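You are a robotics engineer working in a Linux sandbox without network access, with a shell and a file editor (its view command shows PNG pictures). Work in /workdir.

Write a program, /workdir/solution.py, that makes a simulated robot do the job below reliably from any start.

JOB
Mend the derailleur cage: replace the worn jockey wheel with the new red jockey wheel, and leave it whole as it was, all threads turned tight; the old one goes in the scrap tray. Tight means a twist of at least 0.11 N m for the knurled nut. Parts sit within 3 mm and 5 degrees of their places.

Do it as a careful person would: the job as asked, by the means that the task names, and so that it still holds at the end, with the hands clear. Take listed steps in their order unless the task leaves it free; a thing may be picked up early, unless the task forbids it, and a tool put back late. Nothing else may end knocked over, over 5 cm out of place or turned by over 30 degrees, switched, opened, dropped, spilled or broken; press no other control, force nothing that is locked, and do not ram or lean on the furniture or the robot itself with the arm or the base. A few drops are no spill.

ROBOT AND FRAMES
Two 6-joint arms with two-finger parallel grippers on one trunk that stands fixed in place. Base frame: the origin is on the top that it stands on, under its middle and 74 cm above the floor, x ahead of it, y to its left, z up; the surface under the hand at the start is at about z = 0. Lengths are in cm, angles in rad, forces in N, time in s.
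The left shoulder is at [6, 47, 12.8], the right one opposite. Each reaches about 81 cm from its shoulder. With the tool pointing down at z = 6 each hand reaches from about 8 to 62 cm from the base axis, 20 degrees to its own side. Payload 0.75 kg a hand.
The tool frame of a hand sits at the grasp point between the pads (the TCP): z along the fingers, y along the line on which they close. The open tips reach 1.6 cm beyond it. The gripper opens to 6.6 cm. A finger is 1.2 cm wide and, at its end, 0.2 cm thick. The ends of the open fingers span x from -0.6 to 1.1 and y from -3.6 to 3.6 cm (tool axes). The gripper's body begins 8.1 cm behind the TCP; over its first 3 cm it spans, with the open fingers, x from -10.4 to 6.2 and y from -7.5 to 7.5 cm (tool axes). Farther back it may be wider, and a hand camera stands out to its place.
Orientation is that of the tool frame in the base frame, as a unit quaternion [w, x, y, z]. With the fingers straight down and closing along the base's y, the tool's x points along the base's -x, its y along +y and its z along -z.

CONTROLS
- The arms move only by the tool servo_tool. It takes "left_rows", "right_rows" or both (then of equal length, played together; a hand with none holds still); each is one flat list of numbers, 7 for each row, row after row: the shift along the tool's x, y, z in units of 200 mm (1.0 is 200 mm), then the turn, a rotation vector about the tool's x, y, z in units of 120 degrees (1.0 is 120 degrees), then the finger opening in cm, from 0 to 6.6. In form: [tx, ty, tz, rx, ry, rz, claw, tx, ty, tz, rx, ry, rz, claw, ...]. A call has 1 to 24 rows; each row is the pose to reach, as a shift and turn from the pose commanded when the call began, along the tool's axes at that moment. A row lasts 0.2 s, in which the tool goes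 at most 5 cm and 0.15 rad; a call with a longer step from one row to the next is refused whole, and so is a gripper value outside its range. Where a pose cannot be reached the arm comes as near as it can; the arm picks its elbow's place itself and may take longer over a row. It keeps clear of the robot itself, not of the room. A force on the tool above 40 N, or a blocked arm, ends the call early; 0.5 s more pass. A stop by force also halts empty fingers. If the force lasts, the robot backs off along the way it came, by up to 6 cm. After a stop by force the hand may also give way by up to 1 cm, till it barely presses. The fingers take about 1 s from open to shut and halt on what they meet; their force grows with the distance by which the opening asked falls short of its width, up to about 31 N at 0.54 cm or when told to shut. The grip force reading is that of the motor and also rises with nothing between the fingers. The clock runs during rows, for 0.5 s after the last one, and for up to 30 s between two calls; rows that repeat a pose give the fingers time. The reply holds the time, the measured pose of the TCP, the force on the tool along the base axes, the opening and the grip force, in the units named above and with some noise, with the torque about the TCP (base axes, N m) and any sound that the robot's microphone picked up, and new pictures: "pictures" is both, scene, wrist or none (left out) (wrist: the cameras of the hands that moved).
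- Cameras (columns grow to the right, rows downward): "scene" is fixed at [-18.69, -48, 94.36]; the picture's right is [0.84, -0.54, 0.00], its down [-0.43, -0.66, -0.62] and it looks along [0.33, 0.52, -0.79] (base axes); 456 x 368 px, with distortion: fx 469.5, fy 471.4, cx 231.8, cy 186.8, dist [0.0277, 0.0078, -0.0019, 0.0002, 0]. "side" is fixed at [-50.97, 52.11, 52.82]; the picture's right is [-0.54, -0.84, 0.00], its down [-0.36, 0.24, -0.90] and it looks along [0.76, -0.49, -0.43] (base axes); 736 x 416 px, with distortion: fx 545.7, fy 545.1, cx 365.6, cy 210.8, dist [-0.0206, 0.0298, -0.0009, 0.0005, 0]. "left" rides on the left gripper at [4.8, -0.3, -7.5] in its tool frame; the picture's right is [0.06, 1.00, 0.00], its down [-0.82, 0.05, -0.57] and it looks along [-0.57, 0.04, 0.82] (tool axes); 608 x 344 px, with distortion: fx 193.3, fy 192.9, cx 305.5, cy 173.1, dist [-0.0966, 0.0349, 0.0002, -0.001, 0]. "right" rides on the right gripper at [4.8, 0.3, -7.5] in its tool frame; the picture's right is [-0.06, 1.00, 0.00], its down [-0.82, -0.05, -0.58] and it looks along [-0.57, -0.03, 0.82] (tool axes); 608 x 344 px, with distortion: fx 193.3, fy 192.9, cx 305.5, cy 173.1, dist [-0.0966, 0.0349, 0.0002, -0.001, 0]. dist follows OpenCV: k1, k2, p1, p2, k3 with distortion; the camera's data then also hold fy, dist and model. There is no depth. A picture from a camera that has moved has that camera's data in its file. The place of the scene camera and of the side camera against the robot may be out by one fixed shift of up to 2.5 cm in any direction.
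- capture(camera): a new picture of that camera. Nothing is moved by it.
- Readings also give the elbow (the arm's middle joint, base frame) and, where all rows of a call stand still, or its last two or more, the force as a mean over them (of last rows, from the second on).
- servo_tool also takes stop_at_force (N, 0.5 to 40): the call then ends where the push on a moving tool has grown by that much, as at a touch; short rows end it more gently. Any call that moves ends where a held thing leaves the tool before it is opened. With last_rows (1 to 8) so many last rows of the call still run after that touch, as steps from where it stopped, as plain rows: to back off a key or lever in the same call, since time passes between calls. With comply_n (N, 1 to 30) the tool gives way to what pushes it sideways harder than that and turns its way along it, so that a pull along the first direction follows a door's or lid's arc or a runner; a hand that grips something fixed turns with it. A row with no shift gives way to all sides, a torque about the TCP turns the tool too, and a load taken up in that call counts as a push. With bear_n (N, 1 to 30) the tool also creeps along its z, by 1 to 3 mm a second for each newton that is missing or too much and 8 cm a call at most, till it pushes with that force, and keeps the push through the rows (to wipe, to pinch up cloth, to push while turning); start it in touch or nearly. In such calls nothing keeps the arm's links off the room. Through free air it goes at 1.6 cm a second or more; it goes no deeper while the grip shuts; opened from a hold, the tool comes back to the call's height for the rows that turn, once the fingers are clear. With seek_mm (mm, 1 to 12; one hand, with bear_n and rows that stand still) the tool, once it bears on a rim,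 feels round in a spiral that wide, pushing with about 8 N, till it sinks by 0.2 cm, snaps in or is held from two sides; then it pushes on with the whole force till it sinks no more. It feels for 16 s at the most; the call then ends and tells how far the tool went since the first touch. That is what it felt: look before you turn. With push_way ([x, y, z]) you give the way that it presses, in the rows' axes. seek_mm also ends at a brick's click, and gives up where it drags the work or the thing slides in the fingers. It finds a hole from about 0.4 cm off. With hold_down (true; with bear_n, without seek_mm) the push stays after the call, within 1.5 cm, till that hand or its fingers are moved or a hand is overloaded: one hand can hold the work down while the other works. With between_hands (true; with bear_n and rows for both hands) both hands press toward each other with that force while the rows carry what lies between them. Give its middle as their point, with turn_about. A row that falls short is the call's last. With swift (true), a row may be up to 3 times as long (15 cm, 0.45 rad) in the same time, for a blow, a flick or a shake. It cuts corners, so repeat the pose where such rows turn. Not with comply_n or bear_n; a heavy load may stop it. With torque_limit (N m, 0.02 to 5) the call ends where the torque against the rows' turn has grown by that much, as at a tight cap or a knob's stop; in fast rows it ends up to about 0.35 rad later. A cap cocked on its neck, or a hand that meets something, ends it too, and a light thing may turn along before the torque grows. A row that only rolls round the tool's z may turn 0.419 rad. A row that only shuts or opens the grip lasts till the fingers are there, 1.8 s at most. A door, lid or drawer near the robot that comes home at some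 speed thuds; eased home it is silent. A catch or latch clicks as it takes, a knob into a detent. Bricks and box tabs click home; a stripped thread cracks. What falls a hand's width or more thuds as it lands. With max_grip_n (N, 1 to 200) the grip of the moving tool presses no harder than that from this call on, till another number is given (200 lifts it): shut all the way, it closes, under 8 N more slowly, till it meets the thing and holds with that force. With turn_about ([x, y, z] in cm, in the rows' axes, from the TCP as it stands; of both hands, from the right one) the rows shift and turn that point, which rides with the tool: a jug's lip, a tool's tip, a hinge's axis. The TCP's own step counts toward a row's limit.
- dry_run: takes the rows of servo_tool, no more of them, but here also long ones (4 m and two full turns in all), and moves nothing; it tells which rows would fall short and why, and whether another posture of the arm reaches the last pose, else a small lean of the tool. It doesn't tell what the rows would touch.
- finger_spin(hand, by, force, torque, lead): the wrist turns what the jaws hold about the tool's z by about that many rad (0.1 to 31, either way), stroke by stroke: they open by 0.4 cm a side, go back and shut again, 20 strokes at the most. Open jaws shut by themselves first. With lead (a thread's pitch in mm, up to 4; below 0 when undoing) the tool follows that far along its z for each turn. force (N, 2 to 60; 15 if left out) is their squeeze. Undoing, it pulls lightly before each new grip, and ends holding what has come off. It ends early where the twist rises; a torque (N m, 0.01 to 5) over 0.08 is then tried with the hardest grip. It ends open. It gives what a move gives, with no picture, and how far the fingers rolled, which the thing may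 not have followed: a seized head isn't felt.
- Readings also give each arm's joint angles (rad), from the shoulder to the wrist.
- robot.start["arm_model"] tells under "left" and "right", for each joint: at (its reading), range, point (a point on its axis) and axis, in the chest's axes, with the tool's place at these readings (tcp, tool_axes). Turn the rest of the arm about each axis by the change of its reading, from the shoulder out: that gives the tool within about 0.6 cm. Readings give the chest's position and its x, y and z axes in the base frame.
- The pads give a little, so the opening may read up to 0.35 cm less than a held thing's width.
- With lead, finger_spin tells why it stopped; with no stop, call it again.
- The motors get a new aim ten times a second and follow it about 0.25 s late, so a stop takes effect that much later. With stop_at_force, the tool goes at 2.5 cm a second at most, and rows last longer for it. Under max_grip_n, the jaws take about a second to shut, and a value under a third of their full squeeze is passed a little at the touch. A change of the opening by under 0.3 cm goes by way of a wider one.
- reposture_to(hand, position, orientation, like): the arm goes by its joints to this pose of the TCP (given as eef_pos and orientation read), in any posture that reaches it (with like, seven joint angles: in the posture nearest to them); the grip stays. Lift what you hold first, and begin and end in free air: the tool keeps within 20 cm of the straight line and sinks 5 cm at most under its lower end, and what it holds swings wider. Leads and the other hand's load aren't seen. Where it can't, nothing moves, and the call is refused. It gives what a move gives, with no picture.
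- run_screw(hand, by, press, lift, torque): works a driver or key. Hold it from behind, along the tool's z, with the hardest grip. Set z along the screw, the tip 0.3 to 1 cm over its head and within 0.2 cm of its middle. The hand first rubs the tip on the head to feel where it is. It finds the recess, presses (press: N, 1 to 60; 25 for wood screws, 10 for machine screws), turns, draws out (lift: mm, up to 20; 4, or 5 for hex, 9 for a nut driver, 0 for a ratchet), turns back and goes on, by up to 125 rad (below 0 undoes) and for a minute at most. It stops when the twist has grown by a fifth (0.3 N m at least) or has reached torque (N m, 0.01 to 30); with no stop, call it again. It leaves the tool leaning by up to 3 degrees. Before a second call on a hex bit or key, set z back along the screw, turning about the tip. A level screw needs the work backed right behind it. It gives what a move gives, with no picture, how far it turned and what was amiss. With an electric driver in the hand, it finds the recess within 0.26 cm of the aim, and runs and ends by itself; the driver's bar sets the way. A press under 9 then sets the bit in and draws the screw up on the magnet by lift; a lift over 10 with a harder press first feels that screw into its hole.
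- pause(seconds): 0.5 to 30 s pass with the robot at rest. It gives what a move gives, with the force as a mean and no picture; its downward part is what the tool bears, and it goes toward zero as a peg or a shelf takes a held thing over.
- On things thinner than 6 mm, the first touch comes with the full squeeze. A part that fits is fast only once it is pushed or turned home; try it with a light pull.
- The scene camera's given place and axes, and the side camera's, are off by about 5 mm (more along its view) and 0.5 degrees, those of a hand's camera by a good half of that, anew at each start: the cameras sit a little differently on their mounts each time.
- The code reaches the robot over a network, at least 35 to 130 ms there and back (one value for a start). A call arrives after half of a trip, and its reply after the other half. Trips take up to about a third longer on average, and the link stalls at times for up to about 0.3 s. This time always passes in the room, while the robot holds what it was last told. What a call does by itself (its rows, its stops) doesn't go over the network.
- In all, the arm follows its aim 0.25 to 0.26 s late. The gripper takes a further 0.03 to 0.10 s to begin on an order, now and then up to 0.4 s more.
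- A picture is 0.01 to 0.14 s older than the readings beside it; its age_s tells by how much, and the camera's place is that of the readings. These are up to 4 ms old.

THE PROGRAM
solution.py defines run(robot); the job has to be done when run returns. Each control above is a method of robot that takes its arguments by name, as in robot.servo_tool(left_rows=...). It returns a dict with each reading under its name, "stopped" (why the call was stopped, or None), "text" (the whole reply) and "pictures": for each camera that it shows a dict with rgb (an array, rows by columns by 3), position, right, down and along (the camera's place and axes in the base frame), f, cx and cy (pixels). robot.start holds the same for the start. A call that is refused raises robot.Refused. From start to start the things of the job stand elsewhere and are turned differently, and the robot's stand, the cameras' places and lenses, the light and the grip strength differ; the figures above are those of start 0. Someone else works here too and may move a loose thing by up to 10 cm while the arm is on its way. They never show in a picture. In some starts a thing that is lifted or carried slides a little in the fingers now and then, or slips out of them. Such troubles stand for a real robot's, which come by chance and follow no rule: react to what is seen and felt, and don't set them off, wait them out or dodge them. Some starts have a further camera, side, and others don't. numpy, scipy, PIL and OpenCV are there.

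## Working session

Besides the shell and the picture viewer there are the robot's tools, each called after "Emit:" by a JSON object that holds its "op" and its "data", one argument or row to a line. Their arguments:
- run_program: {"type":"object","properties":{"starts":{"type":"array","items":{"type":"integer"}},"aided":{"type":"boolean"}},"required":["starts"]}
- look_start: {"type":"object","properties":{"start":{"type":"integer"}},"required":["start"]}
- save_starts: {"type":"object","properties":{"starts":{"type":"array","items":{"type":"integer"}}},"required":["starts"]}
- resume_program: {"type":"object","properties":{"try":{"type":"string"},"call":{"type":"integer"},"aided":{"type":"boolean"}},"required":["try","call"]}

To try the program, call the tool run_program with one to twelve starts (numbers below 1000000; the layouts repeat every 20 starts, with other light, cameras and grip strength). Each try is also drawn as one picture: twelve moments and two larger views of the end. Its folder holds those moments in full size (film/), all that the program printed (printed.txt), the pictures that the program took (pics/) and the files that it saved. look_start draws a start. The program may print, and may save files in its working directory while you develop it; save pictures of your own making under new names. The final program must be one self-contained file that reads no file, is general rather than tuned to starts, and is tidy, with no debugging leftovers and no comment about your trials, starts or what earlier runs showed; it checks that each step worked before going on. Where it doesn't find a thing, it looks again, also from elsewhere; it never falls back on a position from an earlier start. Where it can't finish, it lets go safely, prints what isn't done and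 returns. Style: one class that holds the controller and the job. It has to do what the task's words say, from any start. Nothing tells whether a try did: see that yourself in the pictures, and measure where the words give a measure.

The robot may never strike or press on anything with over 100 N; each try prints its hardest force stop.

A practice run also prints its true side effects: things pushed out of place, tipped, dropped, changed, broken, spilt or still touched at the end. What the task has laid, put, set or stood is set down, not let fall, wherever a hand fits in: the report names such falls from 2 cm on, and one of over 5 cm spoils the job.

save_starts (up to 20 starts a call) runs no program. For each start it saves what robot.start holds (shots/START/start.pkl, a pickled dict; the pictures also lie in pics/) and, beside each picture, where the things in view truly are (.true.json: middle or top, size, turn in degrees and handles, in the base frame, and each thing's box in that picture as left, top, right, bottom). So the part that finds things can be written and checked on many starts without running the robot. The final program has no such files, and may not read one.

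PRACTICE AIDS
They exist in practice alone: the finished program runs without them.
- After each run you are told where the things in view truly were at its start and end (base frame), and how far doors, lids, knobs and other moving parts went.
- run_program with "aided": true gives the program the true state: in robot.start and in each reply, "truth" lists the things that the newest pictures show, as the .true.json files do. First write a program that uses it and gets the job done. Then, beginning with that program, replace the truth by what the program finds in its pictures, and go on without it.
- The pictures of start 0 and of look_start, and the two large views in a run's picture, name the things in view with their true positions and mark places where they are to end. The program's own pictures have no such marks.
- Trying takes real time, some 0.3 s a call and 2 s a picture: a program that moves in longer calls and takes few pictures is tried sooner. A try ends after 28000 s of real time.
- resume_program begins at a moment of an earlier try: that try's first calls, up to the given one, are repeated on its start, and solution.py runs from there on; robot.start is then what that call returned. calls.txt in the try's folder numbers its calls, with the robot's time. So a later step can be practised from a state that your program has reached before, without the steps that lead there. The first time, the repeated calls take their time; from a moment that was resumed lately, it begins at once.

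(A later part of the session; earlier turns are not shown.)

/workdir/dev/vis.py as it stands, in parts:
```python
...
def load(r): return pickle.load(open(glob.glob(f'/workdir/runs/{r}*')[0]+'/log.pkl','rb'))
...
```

```bash
cd /workdir && ls -la . dev runs v && cat dev/base.py dev/vis.py dev/kin.py
```

```text
.:
total 40
drwxr-xr-x  8 agent agent 4096 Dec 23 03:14 .
drwxr-xr-x 22 root  root  4096 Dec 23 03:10 ..
drwxr-xr-x  2 agent agent 4096 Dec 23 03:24 dev
drwxr-xr-x  2 agent agent 4096 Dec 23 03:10 pics
drwxr-xr-x 10 agent agent 4096 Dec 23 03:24 runs
drwxr-xr-x 22 agent agent 4096 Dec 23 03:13 shots
-rw-r--r--  1 agent agent 3071 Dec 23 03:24 solution.py
drwxr-xr-x  3 agent agent 4096 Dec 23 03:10 start0
-rw-r--r--  1 agent agent  696 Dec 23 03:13 tools_truth.py
drwxr-xr-x  2 agent agent 4096 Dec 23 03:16 v

dev:
total 186360
drwxr-xr-x 2 agent agent      4096 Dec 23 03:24 .
drwxr-xr-x 8 agent agent      4096 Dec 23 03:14 ..
-rw-r--r-- 1 agent agent 190745797 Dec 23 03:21 D.pkl
-rw-r--r-- 1 agent agent       539 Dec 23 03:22 Ed.pkl
-rw-r--r-- 1 agent agent      1270 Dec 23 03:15 a1.py
-rw-r--r-- 1 agent agent       733 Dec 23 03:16 a2.py
-rw-r--r-- 1 agent agent      3657 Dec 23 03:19 a3.py
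-rw-r--r-- 1 agent agent       915 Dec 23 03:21 a4.py
-rw-r--r-- 1 agent agent      2870 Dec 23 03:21 a5.py
-rw-r--r-- 1 agent agent       344 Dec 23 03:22 a6.py
-rw-r--r-- 1 agent agent      3757 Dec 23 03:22 a7.py
-rw-r--r-- 1 agent agent       895 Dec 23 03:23 a8.py
-rw-r--r-- 1 agent agent      1584 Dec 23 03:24 a9.py
-rw-r--r-- 1 agent agent      2264 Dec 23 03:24 base.py
-rw-r--r-- 1 agent agent     12062 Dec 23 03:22 cal.pkl
-rw-r--r-- 1 agent agent      1104 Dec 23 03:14 e1.py
-rw-r--r-- 1 agent agent      1725 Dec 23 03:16 e2.py
-rw-r--r-- 1 agent agent       807 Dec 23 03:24 e3.py
-rw-r--r-- 1 agent agent       868 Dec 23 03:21 kin.py
-rw-r--r-- 1 agent agent      3701 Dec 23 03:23 vis.py

runs:
total 40
drwxr-xr-x 10 agent agent 4096 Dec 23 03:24 .
drwxr-xr-x  8 agent agent 4096 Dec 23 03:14 ..
drwxr-xr-x  4 agent agent 4096 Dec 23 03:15 002_start0
drwxr-xr-x  4 agent agent 4096 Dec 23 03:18 003_start0
drwxr-xr-x  4 agent agent 4096 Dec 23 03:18 003_start11
drwxr-xr-x  4 agent agent 4096 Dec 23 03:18 003_start13
drwxr-xr-x  4 agent agent 4096 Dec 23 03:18 003_start4
drwxr-xr-x  4 agent agent 4096 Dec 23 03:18 003_start5
drwxr-xr-x  4 agent agent 4096 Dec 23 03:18 003_start7
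drwxr-xr-x  4 agent agent 4096 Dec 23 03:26 004_start0

v:
total 13900
drwxr-xr-x 2 agent agent    4096 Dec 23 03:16 .
drwxr-xr-x 8 agent agent    4096 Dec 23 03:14 ..
-rw-r--r-- 1 agent agent  317090 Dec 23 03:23 a.png
-rw-r--r-- 1 agent agent 2324881 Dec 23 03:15 b.png
-rw-r--r-- 1 agent agent  975578 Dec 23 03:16 fleft.png
-rw-r--r-- 1 agent agent 1019380 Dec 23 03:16 fright.png
-rw-r--r-- 1 agent agent     523 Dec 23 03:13 m.py
-rw-r--r-- 1 agent agent     800 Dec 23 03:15 mont.py
-rw-r--r-- 1 agent agent 2834714 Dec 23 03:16 r.png
-rw-r--r-- 1 agent agent 3142431 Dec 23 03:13 scenes_a.png
-rw-r--r-- 1 agent agent 2120057 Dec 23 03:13 scenes_b.png
-rw-r--r-- 1 agent agent 1465012 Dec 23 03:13 side0.png
import numpy as np, pickle, os, time
from scipy.spatial.transform import Rotation as Rot
DOWN=np.array([[-1.,0,0],[0,1,0],[0,0,-1]])
def Rz(a): return Rot.from_rotvec([0,0,a]).as_matrix()
def rv(v): return Rot.from_rotvec(v).as_matrix()
def q2R(q): return Rot.from_quat([q[1],q[2],q[3],q[0]]).as_matrix()
np.set_printoptions(precision=3,suppress=True,linewidth=200)
def out(*a): print(*a,file=open('out.txt','a'))
class Dev:
    def __init__(s,robot):
        s.r=robot; s.last=robot.start; s.log=[]; s.cmd={}; s.claw={}
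        for h in('left','right'):
            s.cmd[h]=s.pose(h); s.claw[h]=min(6.6,s.last[h+'_gripper_width'])
        s.rec('start',robot.start)
    def rec(s,tag,o):
        d=dict(o); d['tag']=tag; d['cmd']={h:(c[0].copy(),c[1].copy()) for h,c in s.cmd.items()}; d['claw']=dict(s.claw); s.log.append(d)
        if 'right_eef_pos' in o: s.last=o
        return o
    def save(s): pickle.dump(s.log,open('log.pkl','wb'))
    def pose(s,h): return np.array(s.last[h+'_eef_pos'],float),q2R(s.last[h+'_orientation'])
    def go(s,h,p=None,R=None,claw=None,step=3.0,hold=0,pic=None,tag='',rstep=0.14,**kw):
        p0,R0=s.cmd[h]; p=p0 if p is None else np.array(p,float); R=R0 if R is None else R
        if claw is not None: s.claw[h]=claw
        w=Rot.from_matrix(R0.T@R).as_rotvec()
        n=int(max(1,np.ceil(np.linalg.norm(p-p0)/step),np.ceil(np.linalg.norm(w)/rstep)))
        way=[(p0+(p-p0)*k/n,R0@rv(w*k/n)) for k in range(1,n+1)]+[(p,R)]*hold
        while way:
            part,way=way[:24],way[24:]
            a,A=s.cmd[h]; rows=[]
            for b,B in part: rows+=list(A.T@(b-a)/20)+list(Rot.from_matrix(A.T@B).as_rotvec()/np.radians(120))+[s.claw[h]]
            k=dict(kw); k[h+'_rows']=[float(x) for x in rows]
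            if pic and not way: k['pictures']=pic
            o=s.r.servo_tool(**k); s.cmd[h]=part[-1]; s.rec(tag,o)
            if o['stopped']: print('STOP',o['stopped']); break
        s.show(h,tag)
        return o
    def show(s,h,tag=''):
        o=s.last; m,M=s.pose(h); p,R=s.cmd[h]
        out(len(s.log)-1,tag,h,'t',o['t'],'pos',m,'err',m-p,'rerr',np.degrees(Rot.from_matrix(M@R.T).as_rotvec()).round(2),'F',o[h+'_contact_force'],'M',o[h+'_moment'],'w',o[h+'_gripper_width'],'g',o[h+'_gripper_force'])
import numpy as np, cv2, pickle, glob
from scipy.spatial.transform import Rotation as Rot
from scipy.optimize import least_squares
from scipy import ndimage as ndi
np.set_printoptions(precision=3,suppress=True,linewidth=200)
def rv(v): return Rot.from_rotvec(v).as_matrix()
def lg(R): return Rot.from_matrix(R).as_rotvec()
def q2R(q): return Rot.from_quat([q[1],q[2],q[3],q[0]]).as_matrix()
def load(r): return pickle.load(open(glob.glob(f'/workdir/runs/{r}*')[0]+'/log.pkl','rb'))
def campose(p):
    R=np.array([p['right'],p['down'],p['along']]).T; U,_,V=np.linalg.svd(R); return np.array(p['position'],float),U@V
def proj(p,c,R,X):
    Y=(np.asarray(X,float)-c)@R; x=Y[...,0]/Y[...,2]; y=Y[...,1]/Y[...,2]; k1,k2,p1,p2,k3=p['dist']; r=x*x+y*y
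    g=1+r*(k1+r*(k2+r*k3))
    return np.stack([p['f']*(x*g+2*p1*x*y+p2*(r+2*x*x))+p['cx'],p['fy']*(y*g+p1*(r+2*y*y)+2*p2*x*y)+p['cy']],-1)
def rays(p,uv):
    K=np.array([[p['f'],0,p['cx']],[0,p['fy'],p['cy']],[0,0,1.]])
    n=cv2.undistortPointsIter(np.asarray(uv,float).reshape(-1,1,2),K,np.array(p['dist'],float),None,None,(3,50,1e-9)).reshape(-1,2)
    return np.c_[n,np.ones(len(n))]
def onz(p,c,R,uv,z):
    d=rays(p,uv)@R.T; return c+d*((z-c[2])/d[:,2])[:,None]
def woodness(c): return (c[...,0]-c[...,2])/(c.sum(-1)+30)
def brass(c): return (c[...,1]-c[...,2])/255*1.0
def profile(img,uv,n,s):
    t=np.c_[-n[:,1],n[:,0]]; acc=0
    for k in(-1,0,1):
        q=(uv+k*0.7*t)[:,None]+s[None,:,None]*n[:,None]
        acc=acc+cv2.remap(img,q[...,0].astype('f4'),q[...,1].astype('f4'),cv2.INTER_LINEAR,borderMode=cv2.BORDER_REPLICATE)
    return acc/3
def find_edges(img,uv,n,reach,score,half=2.0):
    """score(inside colour, outside colour) -> strength"""
    st=0.25; m=int(half/st); r=int(reach/st)
    s=np.arange(-r-2*m,r+2*m+1)*st; P=profile(img,uv,n,s)
    A=P[:,m:-3*m]; B=P[:,3*m:-m]; C=P[:,2*m:-2*m]; sc=s[2*m:-2*m]
    D=B-A; dd=(D*D).sum(-1)+1e-6
    g=((P[:,2*m+3:len(s)-2*m+3]-P[:,2*m-3:-2*m-3])*D).sum(-1)/dd
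    S=np.maximum(score(A,B),0)*np.clip(g,0,1)*(1-0.4*(sc/reach)**2)
    j=S.argmax(1); i=np.arange(len(uv))
    k=j[:,None]+np.arange(m,3*m+1); W=P[i[:,None],k]
    f=np.clip(((W-A[i,j][:,None])*D[i,j][:,None]).sum(-1)/dd[i,j][:,None],0.2,0.8); f=(f-.2)/.6
    off=sc[j]+(0.5-f).sum(1)*st
    return off,S[i,j]
def line(a,b,out,step=0.3):
    a,b=np.array(a,float),np.array(b,float); k=int(np.linalg.norm(b-a)/step); t=(np.arange(1,k)/k)[:,None]
    X=a+t*(b-a); return X,np.tile((b-a)/np.linalg.norm(b-a),(len(X),1)),np.tile(out,(len(X),1))
def circle(c,r,k=24):
    a=np.arange(k)*2*np.pi/k; o=np.c_[np.cos(a),np.sin(a),0*a]
    return np.array(c)+r*o,np.c_[-o[:,1],o[:,0],0*a],o
def normals(p,c,R,X,T,O):
    uv=proj(p,c,R,X); t=proj(p,c,R,X+.01*T)-uv; n=np.c_[t[:,1],-t[:,0]]; n/=np.linalg.norm(n,axis=1)[:,None]
    n*=np.sign((n*(proj(p,c,R,X+.01*O)-uv)).sum(1))[:,None]
    return uv,n
def plot(ys,cols=None,w=500,h=150,title='',xs=None):
    ys=np.atleast_2d(np.array(ys,float)); im=np.full((h,w,3),255,'u1'); lo,hi=np.nanmin(ys),np.nanmax(ys)+1e-9
    xs=np.arange(ys.shape[1]) if xs is None else np.array(xs,float)
    X=45+(w-50)*(xs-xs.min())/(np.ptp(xs)+1e-9)
    for v in np.linspace(lo,hi,5):
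        y=int(h-8-(h-16)*(v-lo)/(hi-lo)); cv2.line(im,(45,y),(w,y),(220,)*3); cv2.putText(im,'%.3g'%v,(0,y+4),0,.35,(0,0,0))
    for k,y in enumerate(ys):
        P=np.c_[X,h-8-(h-16)*(y-lo)/(hi-lo)].astype('i4'); cv2.polylines(im,[P],False,[(0,0,0),(0,0,255),(0,160,0),(255,0,0)][k%4],1,cv2.LINE_AA)
        if cols is not None:
            for p,c in zip(P,cols): cv2.circle(im,tuple(map(int,p)),2,(0,0,255) if c>0 else (255,0,0) if c<0 else (150,)*3,-1)
    cv2.putText(im,title,(50,12),0,.4,(0,120,0)); return im
from vis import *
class Chain:
    def __init__(s,start,h):
        m=start['arm_model'][h]; k=[0,1,3,4,5,6]
        s.q0=np.array(m['at'])[k]; s.P=np.array(m['point'])[k]+[0,0,12.8]; A=np.array(m['axis'])[k]; s.A=A/np.linalg.norm(A,axis=1)[:,None]
        s.t=np.array(m['tcp'])+[0,0,12.8]; U,_,V=np.linalg.svd(np.array(m['tool_axes']).T); s.T=U@V
    def fk(s,q,jac=False):
        R=np.eye(3);t=np.zeros(3);A=[];P=[]
        for a,p,d in zip(s.A,s.P,q-s.q0):
            A.append(R@a);P.append(R@p+t); Q=cv2.Rodrigues(a*d)[0]; t=t+R@(p-Q@p); R=R@Q
        x=R@s.t+t
        if not jac: return x,R@s.T
        A=np.array(A);P=np.array(P)
        return x,R@s.T,np.r_[np.cross(A,x-P).T,A.T],P,A
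    def ik(s,p,R,q):
        q=np.array(q,float)
        for i in range(6):
            x,T,J,_,_=s.fk(q,True); q+=np.linalg.solve(J,np.r_[p-x,lg(R@T.T)])
        return q
```

```bash
cd /workdir && cat dev/a3.py dev/a5.py dev/a7.py dev/a9.py; cat v/mont.py
```

```text
from vis import *
import sys
# geometry: x0,x1,y0,y1,top,inset,screw r,screw z,nut r
G0=np.array([-4.2,7.8,-7.8,12.0,1.2,1.0,0.35,1.25,0.93])
s_board=lambda a,b:(woodness(a)-woodness(b))*(woodness(a)>0.1)*(woodness(b)<-0.03)
s_screw=lambda a,b:(woodness(b)-woodness(a))*(woodness(b)>0.1)*(abs(woodness(a))<0.09)*(a.sum(-1)>0.7*b.sum(-1))
s_nut=lambda a,b:(brass(a)-brass(b))*(brass(a)>0.2)*(b.sum(-1)<0.65*a.sum(-1))
def ln(a,b,o,k):
    a,b=np.array(a,float),np.array(b,float); t=(np.arange(1,k)/k)[:,None]; X=a+t*(b-a)
    return X,np.tile((b-a)/np.linalg.norm(b-a),(len(X),1)),np.tile(o,(len(X),1))
def model(G,c):
    x0,x1,y0,y1,h,i,r,zs,rn=G; M=[]
    z=lambda out:0 if out else h
    M.append((ln([x0,y0,z(c[0]<x0)],[x0,y1,z(c[0]<x0)],[-1,0,0],60),s_board,2))
    M.append((ln([x1,y0,z(c[0]>x1)],[x1,y1,z(c[0]>x1)],[1,0,0],60),s_board,2))
    M.append((ln([x0,y0,z(c[1]<y0)],[x1,y0,z(c[1]<y0)],[0,-1,0],36),s_board,2))
    M.append((ln([x0,y1,z(c[1]>y1)],[x1,y1,z(c[1]>y1)],[0,1,0],36),s_board,2))
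    for x in(x0+i,x1-i):
        for y in(y0+i,y1-i): M.append((circle([x,y,zs],r,12),s_screw,1.75))
    for y in(-4.2,4.2): M.append((circle([0,y,8.2],rn,36),s_nut,2))
    return M
def measure(p,img,c,R,G,reach):
    out=[];k0=0
    for (X,T,O),sc,half in model(G,c):
        uv,n=normals(p,c,R,X,T,O); Y=(X-c)@R
        ok=(Y[:,2]>1)&(uv[:,0]>4)&(uv[:,0]<603)&(uv[:,1]>4)&(uv[:,1]<339)
        if sc is s_screw and reach>5: ok&=False
        off,S=find_edges(img,np.clip(uv,-50,700),n,reach,sc,half); ok&=S>0.05
        out.append(np.c_[k0+np.arange(len(X)),uv+off[:,None]*n,n][ok]); k0+=len(X)
    return np.vstack(out)
def resid(p,c,R,X,m): return ((proj(p,c,R,X[m[:,0].astype(int)])-m[:,1:3])*m[:,3:5]).sum(1)
def fit(p,c0,R0,G,reaches=(25,15,8,4,2.5,2)):
    img=p['rgb'].astype('f4'); x=np.zeros(6)
    for reach in reaches:
        c,R=c0+x[:3],rv(x[3:])@R0
        m=measure(p,img,c,R,G,reach); X=np.vstack([a[0][0] for a in model(G,c)])
        if len(m)<30: return None
        x=least_squares(lambda x:np.r_[resid(p,c0+x[:3],rv(x[3:])@R0,X,m),x[:3]/1*reach/8,x[3:]/.07*reach/8],x,loss='cauchy',f_scale=reach/4).x
    c,R=c0+x[:3],rv(x[3:])@R0
    return c,R,m,resid(p,c,R,X,m)
if __name__=='__main__':
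    D=[]
    for s in(0,4,5,7,11,13):
        L=pickle.load(open(f'../runs/003_start{s}/log.pkl','rb')); o=np.array([12,-5 if s in(5,7,13) else 0,0])
        for i,e in enumerate(L[1:],1):
            for h,p in e.get('pictures',{}).items():
                c,R=campose(p); f=fit(p,c-o,R,G0)
                if f: D.append(dict(s=s,i=i,h=h,e={k:v for k,v in e.items() if k not in('pictures','truth')},p=p,o=o,c=f[0],R=f[1],m=f[2],r=f[3]))
    print(len(D),np.percentile([np.median(abs(d['r'])) for d in D],[10,50,90,100]),np.percentile([len(d['r']) for d in D],[0,10,50,90]))
    G=G0.copy()
    for it in range(4):
        H=np.zeros((9,9));g=np.zeros(9)
        for d in D:
            if len(d['m'])<120 or np.median(abs(d['r']))>0.6: continue
            F=lambda v:resid(d['p'],d['c']+v[:3],rv(v[3:6])@d['R'],np.vstack([a[0][0] for a in model(G+v[6:],d['c'])]),d['m'])
            r=F(np.zeros(15)); J=np.array([(F(np.eye(15)[k]*1e-5)-r)/1e-5 for k in range(15)]).T
            w=1/np.sqrt(1+(r/.5)**2); J*=w[:,None]; r=r*w
            Q=np.linalg.qr(J[:,:6])[0]; Jg=J[:,6:]-Q@(Q.T@J[:,6:]); H+=Jg.T@Jg; g+=Jg.T@r
        G=G-np.linalg.solve(H,g); print(G,np.sqrt(np.diag(np.linalg.inv(H))))
        for d in D:
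            f=fit(d['p'],d['c'],d['R'],G,(4,2,2))
            if f: d['c'],d['R'],d['m'],d['r']=f
        print(np.percentile([np.median(abs(d['r'])) for d in D],[10,50,90,100]))
    pickle.dump((G,D),open('D.pkl','wb'))
from a3 import *
from kin import *
G,D=pickle.load(open('D.pkl','rb'))
sets=[]
for s in(0,4,5,7,11,13):
  st=pickle.load(open(f'../shots/{s}/start.pkl','rb'))
  for h in('right','left'):
    ch=Chain(st,h); S=[d for d in D if d['s']==s and d['h']==h]
    Rm=Rot.from_matrix([q2R(d['e'][h+'_orientation']).T@campose(d['p'])[1] for d in S]).mean().as_matrix()
    for d in S:
        e=d['e']; qr=np.delete(e[h+'_joint angles'],2); d['q']=ch.ik(np.array(e[h+'_eef_pos']),q2R(e[h+'_orientation']),qr); d['qr']=qr
    dd=np.array([d['q']-d['qr'] for d in S]); 
    dr=np.array([lg(campose(d['p'])[1]@(q2R(d['e'][h+'_orientation'])@Rm).T) for d in S])
    dr2=np.array([lg(campose(d['p'])[1]@(ch.fk(d['qr'])[1]@Rm).T) for d in S])
    dp=np.array([ch.fk(d['qr'])[0]-d['e'][h+'_eef_pos'] for d in S])
    if s<5: print(s,h,'q-qr',dd.mean(0)*1e3,dd.std(0)*1e3,'camrot',dr.std(0)*1e3,dr2.std(0)*1e3,'fk',dp.mean(0),dp.std(0))
    S=[d for d in S if abs(d['c'][1])<14 and len(d['m'])>120]
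    sets.append(dict(s=s,h=h,ch=ch,S=S,Rm=Rm,tm=np.array([4.76,.29 if h=='right' else -.29,-7.49]),x=np.zeros(18)))
def cam(Z,x,d):
    t,T=Z['ch'].fk(d['q']+x[:6]); c=t+T@(Z['tm']+x[6:9]); R=T@rv(x[9:12])@Z['Rm']
    B=rv(x[15:18]); return B@(c-d['o'])+x[12:15],B@R
sig=np.r_[[.05]*6,[.4]*3,[.01]*3,[.5]*3,[.03]*3]
G=np.array([-4,8.5,-8,11.5,1.25,1.2,.38,1.4,.928])
for it in range(5):
    H=np.zeros((9,9));g=np.zeros(9)
    for Z in sets:
        x=Z['x']
        if it>1:
            for d in Z['S']: d['m']=measure(d['p'],d['p']['rgb'].astype('f4'),*cam(Z,x,d),G,2.5)
        Xs=lambda G:[np.vstack([a[0][0] for a in model(G,d['c'])]) for d in Z['S']]
        X0=Xs(G)
        F=lambda x,X:np.concatenate([resid(d['p'],*cam(Z,x,d),a,d['m']) for d,a in zip(Z['S'],X)])
        r=F(x,X0); J=np.array([(F(x+np.eye(18)[k]*1e-5,X0)-r)/1e-5 for k in range(18)]).T; K=np.array([(F(x,Xs(G+np.eye(9)[k]*1e-5))-r)/1e-5 for k in range(9)]).T
        Z['r']=np.median(abs(r))
        w=1/np.sqrt(1+(r/(.5 if it>1 else 100))**2); J=np.r_[J*w[:,None],np.diag(1/sig)]; K=np.r_[K*w[:,None],np.zeros((18,9))]; r=np.r_[r*w,x/sig]
        Q=np.linalg.qr(J)[0]; Kg=K-Q@(Q.T@K); H+=Kg.T@Kg; g+=Kg.T@r; Z['lin']=J,K,r
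    dG=-np.linalg.solve(H,g)*(it>1); G=G+dG
    for Z in sets: J,K,r=Z['lin']; Z['x']=Z['x']-np.linalg.lstsq(J,r+K@dG,rcond=None)[0]
    print(G,np.array([Z['r'] for Z in sets]))
for Z in sets:
    x=Z['x']; print(Z['s'],Z['h'],np.degrees(x[:6]).round(1),x[6:9].round(2),np.degrees(x[9:12]).round(2),x[12:15].round(2),np.degrees(x[15:]).round(1))
    e=[]
    for d in Z['S']:
        c,R=cam(Z,x,d); f=fit(d['p'],c,R,G,(2,)); v=Z['Rm'].T@([0,0,1.6]-Z['tm']); e.append(np.r_[f[0]+f[1]@v-c-R@v,np.degrees(lg(f[1]@R.T))])
    print('     free-vs-model',np.std(e,0),np.abs(e).max(0))
    del Z['lin']
pickle.dump((G,[{k:v for k,v in Z.items() if k!='S'} for Z in sets]),open('cal.pkl','wb'))
from a3 import *
from kin import *
G,sets=pickle.load(open('cal.pkl','rb'))
picks={'tip':((731,122),(745,172),(1120,99),(1113,150)),
'inner':((745,172),(612,630),(1113,150),(1290,612)),
'outer':((728,122),(335,272),(1124,99),(1580,218)),
'w1':((603,297),(488,400),(1272,262),(1385,360)),
'w2':((488,400),(340,430),(1385,360),(1560,380)),
'w3':((295,492),(428,587),(1620,457),(1487,557)),
'w4':((428,587),(490,455),(1487,557),(1405,425)),
'knuckle':((270,282),(120,282),(1640,219),(1800,206))}
for Z in sets:
    Z['L']=pickle.load(open(f"../runs/003_start{Z['s']}/log.pkl",'rb'))
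    Z['V']=[(e['pictures'][Z['h']],e[Z['h']+'_gripper_width']) for e in Z['L'] if Z['h'] in e.get('pictures',{}) and (e['tag'] in('fing','start') and e[Z['h']+'_gripper_width']>1.5)]
    if (Z['s'],Z['h'])==(7,'right'): Z7=Z; p=Z['L'][3]['pictures']['right']
    del Z['L']; Z['m']=Z['x'][6:12].copy()
mc=lambda Z,m:(Z['tm']+m[:3],rv(m[3:])@Z['Rm'])
c,R=mc(Z7,Z7['m']); Ed=[]
for k,v in picks.items():
    d=rays(p,(np.array(v)+.5)/3-.5+[0,100])@R.T
    c1=c*[1,-1,1]-[0,3.3,0]; d1=d[:2]*[1,-1,1]; c2=c-[0,3.3,0]; n=np.cross(d[2],d[3])
    Ed.append(c1+d1*(n@(c2-c1)/(d1@n))[:,None])
Ed=np.array(Ed); Ed[0]=[[.9,0,1.6],[-.3,0,1.6]]; Ed[7]=[[2.0,2.5,-3],[3.4,2.5,-3.5]]
d=rays(p,(np.array(picks['knuckle'][:2])+.5)/3-.5+[0,100])@R.T*[1,-1,1]; Ed[7]=c1+d*((2.0-c1[1])/d[:,1])[:,None]
print(Ed.reshape(-1,6))
N=[8,24,24,8,8,8,8,8]
def pts(Ed,w):
    X=np.vstack([a+np.linspace(.12,.88,k)[:,None]*(b-a) for (a,b),k in zip(Ed,N)]); T=np.vstack([np.tile(b-a,(k,1)) for (a,b),k in zip(Ed,N)])
    X=X+[0,w/2,0]; return np.r_[X,X*[1,-1,1]],np.r_[T,T*[1,-1,1]]
side=np.concatenate([[s]*k for s,k in zip([1,1,-1,1,1,1,1,-1],N)]); side=np.r_[-side,side]
s_f=lambda a,b:(b.sum(-1)-a.sum(-1))/(b.sum(-1)+30)*(np.ptp(a,axis=-1)<25)*(a.max(-1)<110)
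def meas(p,w,c,R,Ed,reach):
    X,T=pts(Ed,w); uv=proj(p,c,R,X); t=proj(p,c,R,X+.001*T)-uv; n=np.c_[t[:,1],-t[:,0]]*side[:,None]; n/=np.linalg.norm(n,axis=1)[:,None]
    off,S=find_edges(p['rgb'].astype('f4'),uv,n,reach,s_f); ok=(S>.08)&(uv[:,0]>4)&(uv[:,0]<603)&(uv[:,1]<339)
    return np.c_[np.arange(len(X)),uv+off[:,None]*n,n][ok]
E0=Ed.copy()
for it,reach in enumerate((12,8,6,4,3,2,2,2,2)):
    H=np.zeros((48,48));g=np.zeros(48)
    for Z in sets:
        m=Z['m']; M=[meas(p,w,*mc(Z,m),Ed,reach) for p,w in Z['V']]
        F=lambda m,Ed:np.concatenate([resid(p,*mc(Z,m),pts(Ed,w)[0],a) for (p,w),a in zip(Z['V'],M)])
        r=F(m,Ed); J=np.array([(F(m+np.eye(6)[k]*1e-5,Ed)-r)/1e-5 for k in range(6)]).T; K=np.array([(F(m,Ed+np.eye(48)[k].reshape(8,2,3)*1e-5)-r)/1e-5 for k in range(48)]).T
        Z['r']=np.median(abs(r)); Z['res']=np.c_[np.concatenate([a[:,0] for a in M])%sum(N),r]; w=.3/np.sqrt(1+(r/(reach/4))**2); sig=np.array([.03,.03,.2,.003,.003,.05])
        J=np.r_[J*w[:,None],np.diag(1/sig)]; K=np.r_[K*w[:,None],np.zeros((6,48))]; r=np.r_[r*w,(m-Z['x'][6:12])/sig]
        Q=np.linalg.qr(J)[0]; Kg=K-Q@(Q.T@K); H+=Kg.T@Kg; g+=Kg.T@r; Z['lin']=J,K,r
    W=np.zeros((48,48))
    for k in range(16):
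        t=Ed[k//2,1]-Ed[k//2,0]; t/=np.linalg.norm(t); W[3*k:3*k+3,3*k:3*k+3]=np.outer(t,t)*1e4+np.eye(3)*1
    dG=-np.linalg.solve(H+W,g); Ed=Ed+dG.reshape(8,2,3)
    for Z in sets: J,K,r=Z['lin']; Z['m']=Z['m']-np.linalg.lstsq(J,r+K@dG,rcond=None)[0]
print(np.array([Z['r'] for Z in sets]))
res=np.vstack([Z['res'] for Z in sets]); b=np.r_[0,np.cumsum(N)]
for i,k in enumerate(picks): s=res[(res[:,0]>=b[i])&(res[:,0]<b[i+1]),1]; print(k,Ed[i].ravel(),len(s),np.median(abs(s)).round(2))
for Z in sets: print(Z['s'],Z['h'],Z['m'][:3],np.degrees(Z['m'][3:]).round(2),'|',Z['m'][:3]-Z['x'][6:9],np.degrees(Z['m'][3:]-Z['x'][9:12]).round(2),'|',np.degrees(lg(mc(Z,Z['m'])[1])).round(2))
pickle.dump(Ed,open('Ed.pkl','wb'))
from kin import *
for n,s in enumerate((0,5,13,4,7,11)):
    L=pickle.load(open(f"../runs/003_start{s}/log.pkl",'rb'))[:98]; h='right'; ch=Chain(L[0],h)
    Q=np.array([ch.ik(np.array(e[h+'_eef_pos']),q2R(e[h+'_orientation']),np.delete(e[h+'_joint angles'],2)) for e in L])
    C=np.array([ch.ik(*e['cmd'][h],q) for e,q in zip(L,Q)]); d=np.diff(Q,axis=0,prepend=Q[:1]); dc=np.diff(C,axis=0,prepend=C[:1])
    A=[];b=[];JJ=[]
    for e,q,c,dq,dcc in zip(L,Q,C,d,dc):
        x,T,J,P,_=ch.fk(q,True); r=x-L[0][h+'_eef_pos']; M=np.eye(6); M[:3,3:]=np.cross(np.eye(3),r).T; K=np.linalg.solve(J,M)
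        rad=lambda v:np.hypot(*(v-P[0])[:2]); u=(x-P[0])*[1,1,0]; u/=np.linalg.norm(u)
        for j in range(6):
            if j not in(3,4) and (abs(dq[j])<.003 or dq[j]*dcc[j]<=0): continue
            row=np.zeros(14); row[:6]=-K[j]; row[6+j]=np.sign(dcc[j])*(abs(dcc[j])>.003)
            if j==1: row[12]=-u@(x-P[1])/45
            if j==2: row[13]=-u@(x-P[2])/30
            A.append(row); b.append(c[j]-q[j]); JJ.append(j)
    x,T,J,P,_=ch.fk(Q[0],True); K=np.linalg.inv(J);u=(x-P[0])*[1,1,0]; u/=np.linalg.norm(u)
    for j in range(6):
        row=np.zeros(14); row[:6]=-K[j]
        if j==1: row[12]=-u@(x-P[1])/45
        if j==2: row[13]=-u@(x-P[2])/30
        A.append(row*.3);b.append(0);JJ.append(9)
    A=np.array(A);b=np.array(b); v=np.linalg.lstsq(A,b,rcond=None)[0]; r=A@v-b; JJ=np.array(JJ)
    print(s,v[:3].round(2),np.degrees(v[3:6]).round(2),'band',(v[6:12]*1e3).round(1),'sag',(v[12:]*1e3).round(1),'res',np.array([r[JJ==j].std()*1e3 for j in range(6)]).round(1))
import sys,pickle,cv2,numpy as np
# usage: mont.py run out cam cols scale x0,y0,x1,y1 idx...
run,out,cam,cols,sc,box=sys.argv[1:7]; idx=[int(a) for a in sys.argv[7:]]
import glob
run=glob.glob(f'runs/{run}*')[0]
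L=pickle.load(open(run+'/log.pkl','rb')); cols=int(cols); sc=float(sc)
if not idx: idx=[i for i,e in enumerate(L) if cam in e.get('pictures',{})]
ims=[]
for i in idx:
    im=L[i]['pictures'][cam]['rgb'][...,::-1]
    if box!='-':
        x0,y0,x1,y1=map(int,box.split(',')); im=im[y0:y1,x0:x1]
    im=cv2.resize(im,None,fx=sc,fy=sc,interpolation=cv2.INTER_CUBIC)
    cv2.putText(im,f"{i} {L[i]['tag']}",(3,14),0,0.5,(0,255,255),1); ims.append(im)
while len(ims)%cols: ims.append(ims[0]*0)
cv2.imwrite('v/'+out+'.png',np.vstack([np.hstack(ims[i:i+cols]) for i in range(0,len(ims),cols)]))
```

View /workdir/start0/pics/000_scene.png

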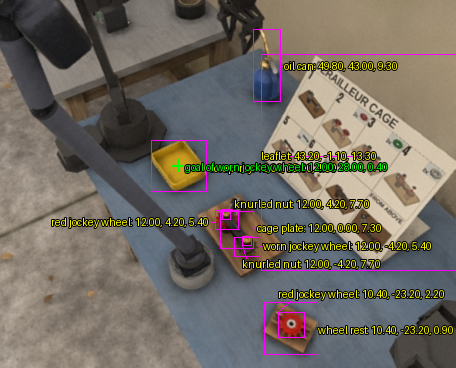

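```bash
cd /workdir && python3 - <<'E'
import pickle,json
L=pickle.load(open('runs/002_start0/log.pkl','rb'))
for i,e in enumerate(L): print(i,e['tag'],list(e.get('pictures',{})),e.get('right_eef_pos'))
print(L[1]['text'])
print(L[0]['arm_model']['right'])
print(L[0].keys())
E
cat shots/0/pics/*scene*.true.json | head -c 5000; ls runs/002_start0 runs/002_start0/*; python3 v/mont.py 002 a right 3 1 -
```

```text
0 start ['scene', 'right', 'left', 'side'] [39.44, -46.97, 20.17]
1  ['scene', 'right'] [21.77, -25.5, 21.69]
2  ['scene', 'right'] [14.19, -4.57, 21.09]
3  ['right'] [13.43, -4.28, 15.79]
4  ['scene', 'right'] [12.4, -4.4, 11.86]
5 cap ['side'] None
6  ['right'] [12.37, -4.41, 11.72]
7  ['right'] [12.39, -4.45, 11.54]
8  ['right'] [12.35, -4.47, 11.52]
9  ['right'] [12.25, -4.48, 11.52]
10  ['right'] [12.35, -4.52, 11.52]
11  ['right'] [12.35, -4.47, 11.5]
12  ['right'] [12.28, -4.52, 11.44]
13  ['right'] [12.31, -4.55, 11.33]
14  ['right'] [12.28, -4.51, 11.33]
15  ['right'] [12.32, -4.56, 11.32]
16 cap ['side'] None
17  ['right'] [12.51, -0.69, 11.05]
18  ['right'] [12.49, 3.53, 10.92]
19  ['right'] [12.2, -9.83, 11.13]
20  ['right'] [12.4, -12.09, 6.58]
21  ['right'] [12.25, -12.68, 10.72]
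22  ['right'] [10.69, -22.96, 11.69]
23  ['right'] [10.71, -23.19, 6.19]
24  ['right'] [10.55, -23.49, 16.95]
t: 2.6
left_eef_pos: [37.07, 37.5, 24.26]
left_orientation: [-0.01, 0.001, 1.0, 0.005]
left_contact_force: [0.5, 0.7, 0.1]
left_moment: [-0.03, 0.0, -0.04]
left_gripper_width: 6.6
left_gripper_force: 0.0
left_joint angles: [0.298, -0.099, 0.0, 1.637, -0.003, 1.625, 0.297]
left_elbow: [8.79, 46.09, 43.2]
right_eef_pos: [21.77, -25.5, 21.69]
right_orientation: [0.001, 0.0, 1.0, -0.007]
right_contact_force: [-1.4, -1.7, -2.1]
right_moment: [0.02, 0.02, 0.03]
right_gripper_width: 6.6
right_gripper_force: 0.0
right_joint angles: [0.944, -0.297, 0.0, 1.92, -0.009, 1.529, 0.944]
right_elbow: [4.2, -49.51, 43.21]
right joints allow a turn about the tool's z of: [2.094, -4.014]
chest position: [0.01, -0.0, 12.81]
chest axes: [[1.0, 0.0, 0.0], [0.0, 1.0, 0.0], [0.0, 0.0, 1.0]]
{'at': [0.00017, -0.0644, 0.0, 1.73433, 0.00105, 1.4933, 0.00035], 'range': [[-3.05433, 3.05433], [-1.81514, 1.22173], [0.0, 0.0], [0.03491, 3.10669], [-3.05433, 3.05433], [-1.8326, 2.19911], [-3.05433, 3.05433]], 'point': [[6.0, -47.0, -4.8], [6.0, -47.0, 0.0], [6.0, -47.0, 0.0], [10.01, -47.0, 30.32], [29.91, -47.0, 28.34], [39.86, -46.99, 27.35], [39.64, -46.98, 16.88]], 'axis': [[0.0, 0.0, 1.0], [-0.0002, 1.0, 0.0], [0.0, 0.0, 0.0], [-0.0002, 1.0, 0.0], [0.9951, 0.0002, -0.099], [-0.0001, 1.0, 0.0011], [-0.0217, 0.0011, -0.9998]], 'slides': [False, False, False, False, False, False, False], 'tcp': [39.44, -46.97, 7.39], 'tool_axes': [[-0.9998, 0.001, 0.0209], [0.001, 1.0, 0.001], [-0.0209, 0.001, -0.9998]]}
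dict_keys(['stopped', 'text', 't', 'left_eef_pos', 'left_orientation', 'left_contact_force', 'left_moment', 'left_gripper_width', 'left_gripper_force', 'left_joint angles', 'left_elbow', 'right_eef_pos', 'right_orientation', 'right_contact_force', 'right_moment', 'right_gripper_width', 'right_gripper_force', 'right_joint angles', 'right_elbow', 'chest position', 'chest axes', 'truth', 'pictures', 'arm_model', 'tag', 'cmd', 'claw'])
{"time_s": 0.0, "things": [{"name": "red jockey wheel", "centre": [12.0, 4.2, 5.4], "size": [5.4, 5.4, 0.8], "yaw": -90.0, "tilt": 0, "foot_top_z": [5.0, 5.8], "box": [215, 210, 238, 229]}, {"name": "bearing seal", "centre": [12.0, 4.2, 6.0], "size": [2.7, 2.7, 0.4], "yaw": -90.0, "tilt": 0, "foot_top_z": [5.8, 6.2]}, {"name": "red jockey wheel", "centre": [10.4, -23.2, 2.2], "size": [5.4, 5.4, 0.8], "yaw": -62.0, "tilt": 0, "foot_top_z": [1.8, 2.6], "box": [278, 312, 304, 337]}, {"name": "bearing seal", "centre": [12.0, -4.2, 6.0], "size": [2.7, 2.7, 0.4], "yaw": -90.0, "tilt": 0, "foot_top_z": [5.8, 6.2]}, {"name": "cage plate", "centre": [12.0, 0.0, 7.3], "size": [11.3, 2.9, 1.3], "yaw": -90.0, "tilt": 0, "foot_top_z": [6.7, 8.0], "box": [220, 211, 253, 248]}, {"name": "knurled nut", "centre": [12.0, 4.2, 7.7], "size": [1.9, 1.9, 1.1], "yaw": -90.0, "tilt": 0, "foot_top_z": [7.1, 8.2], "box": [222, 209, 230, 219]}, {"name": "knurled nut", "centre": [12.0, -4.2, 7.7], "size": [1.9, 1.9, 1.1], "yaw": -90.0, "tilt": 0, "foot_top_z": [7.1, 8.2], "box": [242, 236, 251, 245]}, {"name": "worn jockey wheel", "centre": [12.0, -4.2, 5.4], "size": [5.4, 5.4, 0.8], "yaw": -90.0, "tilt": 0, "foot_top_z": [5.0, 5.8], "box": [234, 237, 259, 256]}, {"name": "scrap tray", "top": [12.0, 28.0, 0.4], "size": [12.4, 9.4], "yaw": -90.0}, {"name": "oil can", "centre":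 [49.8, 43.0, 9.3], "size": [18.6, 7.8, 18.6], "yaw": -104.0, "tilt": 0, "foot_top_z": [0.0, 18.6], "handles": [[47.6, 34.2, 6.0]], "box": [253, 29, 280, 101]}, {"name": "masking tape", "centre": [52.2, -43.0, 1.3], "size": [11.2, 11.2, 2.5], "yaw": -76.0, "tilt": 0, "foot_top_z": [0.0, 2.5]}, {"name": "scrap tray", "centre": [12.0, 28.0, 1.5], "size": [13.0, 10.0, 3.0], "yaw": -90.0, "tilt": 0, "foot_top_z": [0.0, 3.0], "box": [151, 140, 206, 191]}, {"name": "leaflet", "centre": [43.2, -1.1, 13.3], "size": [42.0, 19.3, 26.5], "yaw": -88.0, "tilt": 0, "foot_top_z": [0.0, 26.5], "box": [261, 54, 461, 270]}, {"name": "wheel rest", "centre": [10.4, -23.2, 0.9], "size": [9.0, 7.5, 1.8], "yaw": -62.0, "tilt": 0, "foot_top_z": [0.0, 1.8], "box": [264, 302, 317, 354]}]}runs/002_start0/calls.txt
runs/002_start0/film.png
runs/002_start0/log.pkl
runs/002_start0/printed.txt
runs/002_start0/solution.py

runs/002_start0:
calls.txt
film
film.png
log.pkl
pics
printed.txt
solution.py

runs/002_start0/film:
00_0s.png
01_3s.png
02_3s.png
03_5s.png
04_7s.png
05_13s.png
06_13s.png
07_18s.png
08_24s.png
09_30s.png
10_30s.png
11_32s.png

runs/002_start0/pics:
000_left.json
000_left.png
000_right.json
000_right.png
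000_scene.json
000_scene.png
000_side.json
000_side.png
001_right.json
001_right.png
001_scene.json
001_scene.png
002_right.json
002_right.png
002_scene.json
002_scene.png
003_right.json
003_right.png
004_right.json
004_right.png
004_scene.json
004_scene.png
005_side.json
005_side.png
006_right.json
006_right.png
007_right.json
007_right.png
008_right.json
008_right.png
009_right.json
009_right.png
011_right.json
011_right.png
012_right.json
012_right.png
013_right.json
013_right.png
015_right.json
015_right.png
016_right.json
016_right.png
017_right.json
017_right.png
018_side.json
018_side.png
019_right.json
019_right.png
021_right.json
021_right.png
022_right.json
022_right.png
023_right.json
023_right.png
024_right.json
024_right.png
025_right.json
025_right.png
027_right.json
027_right.png
028_right.json
028_right.png
```

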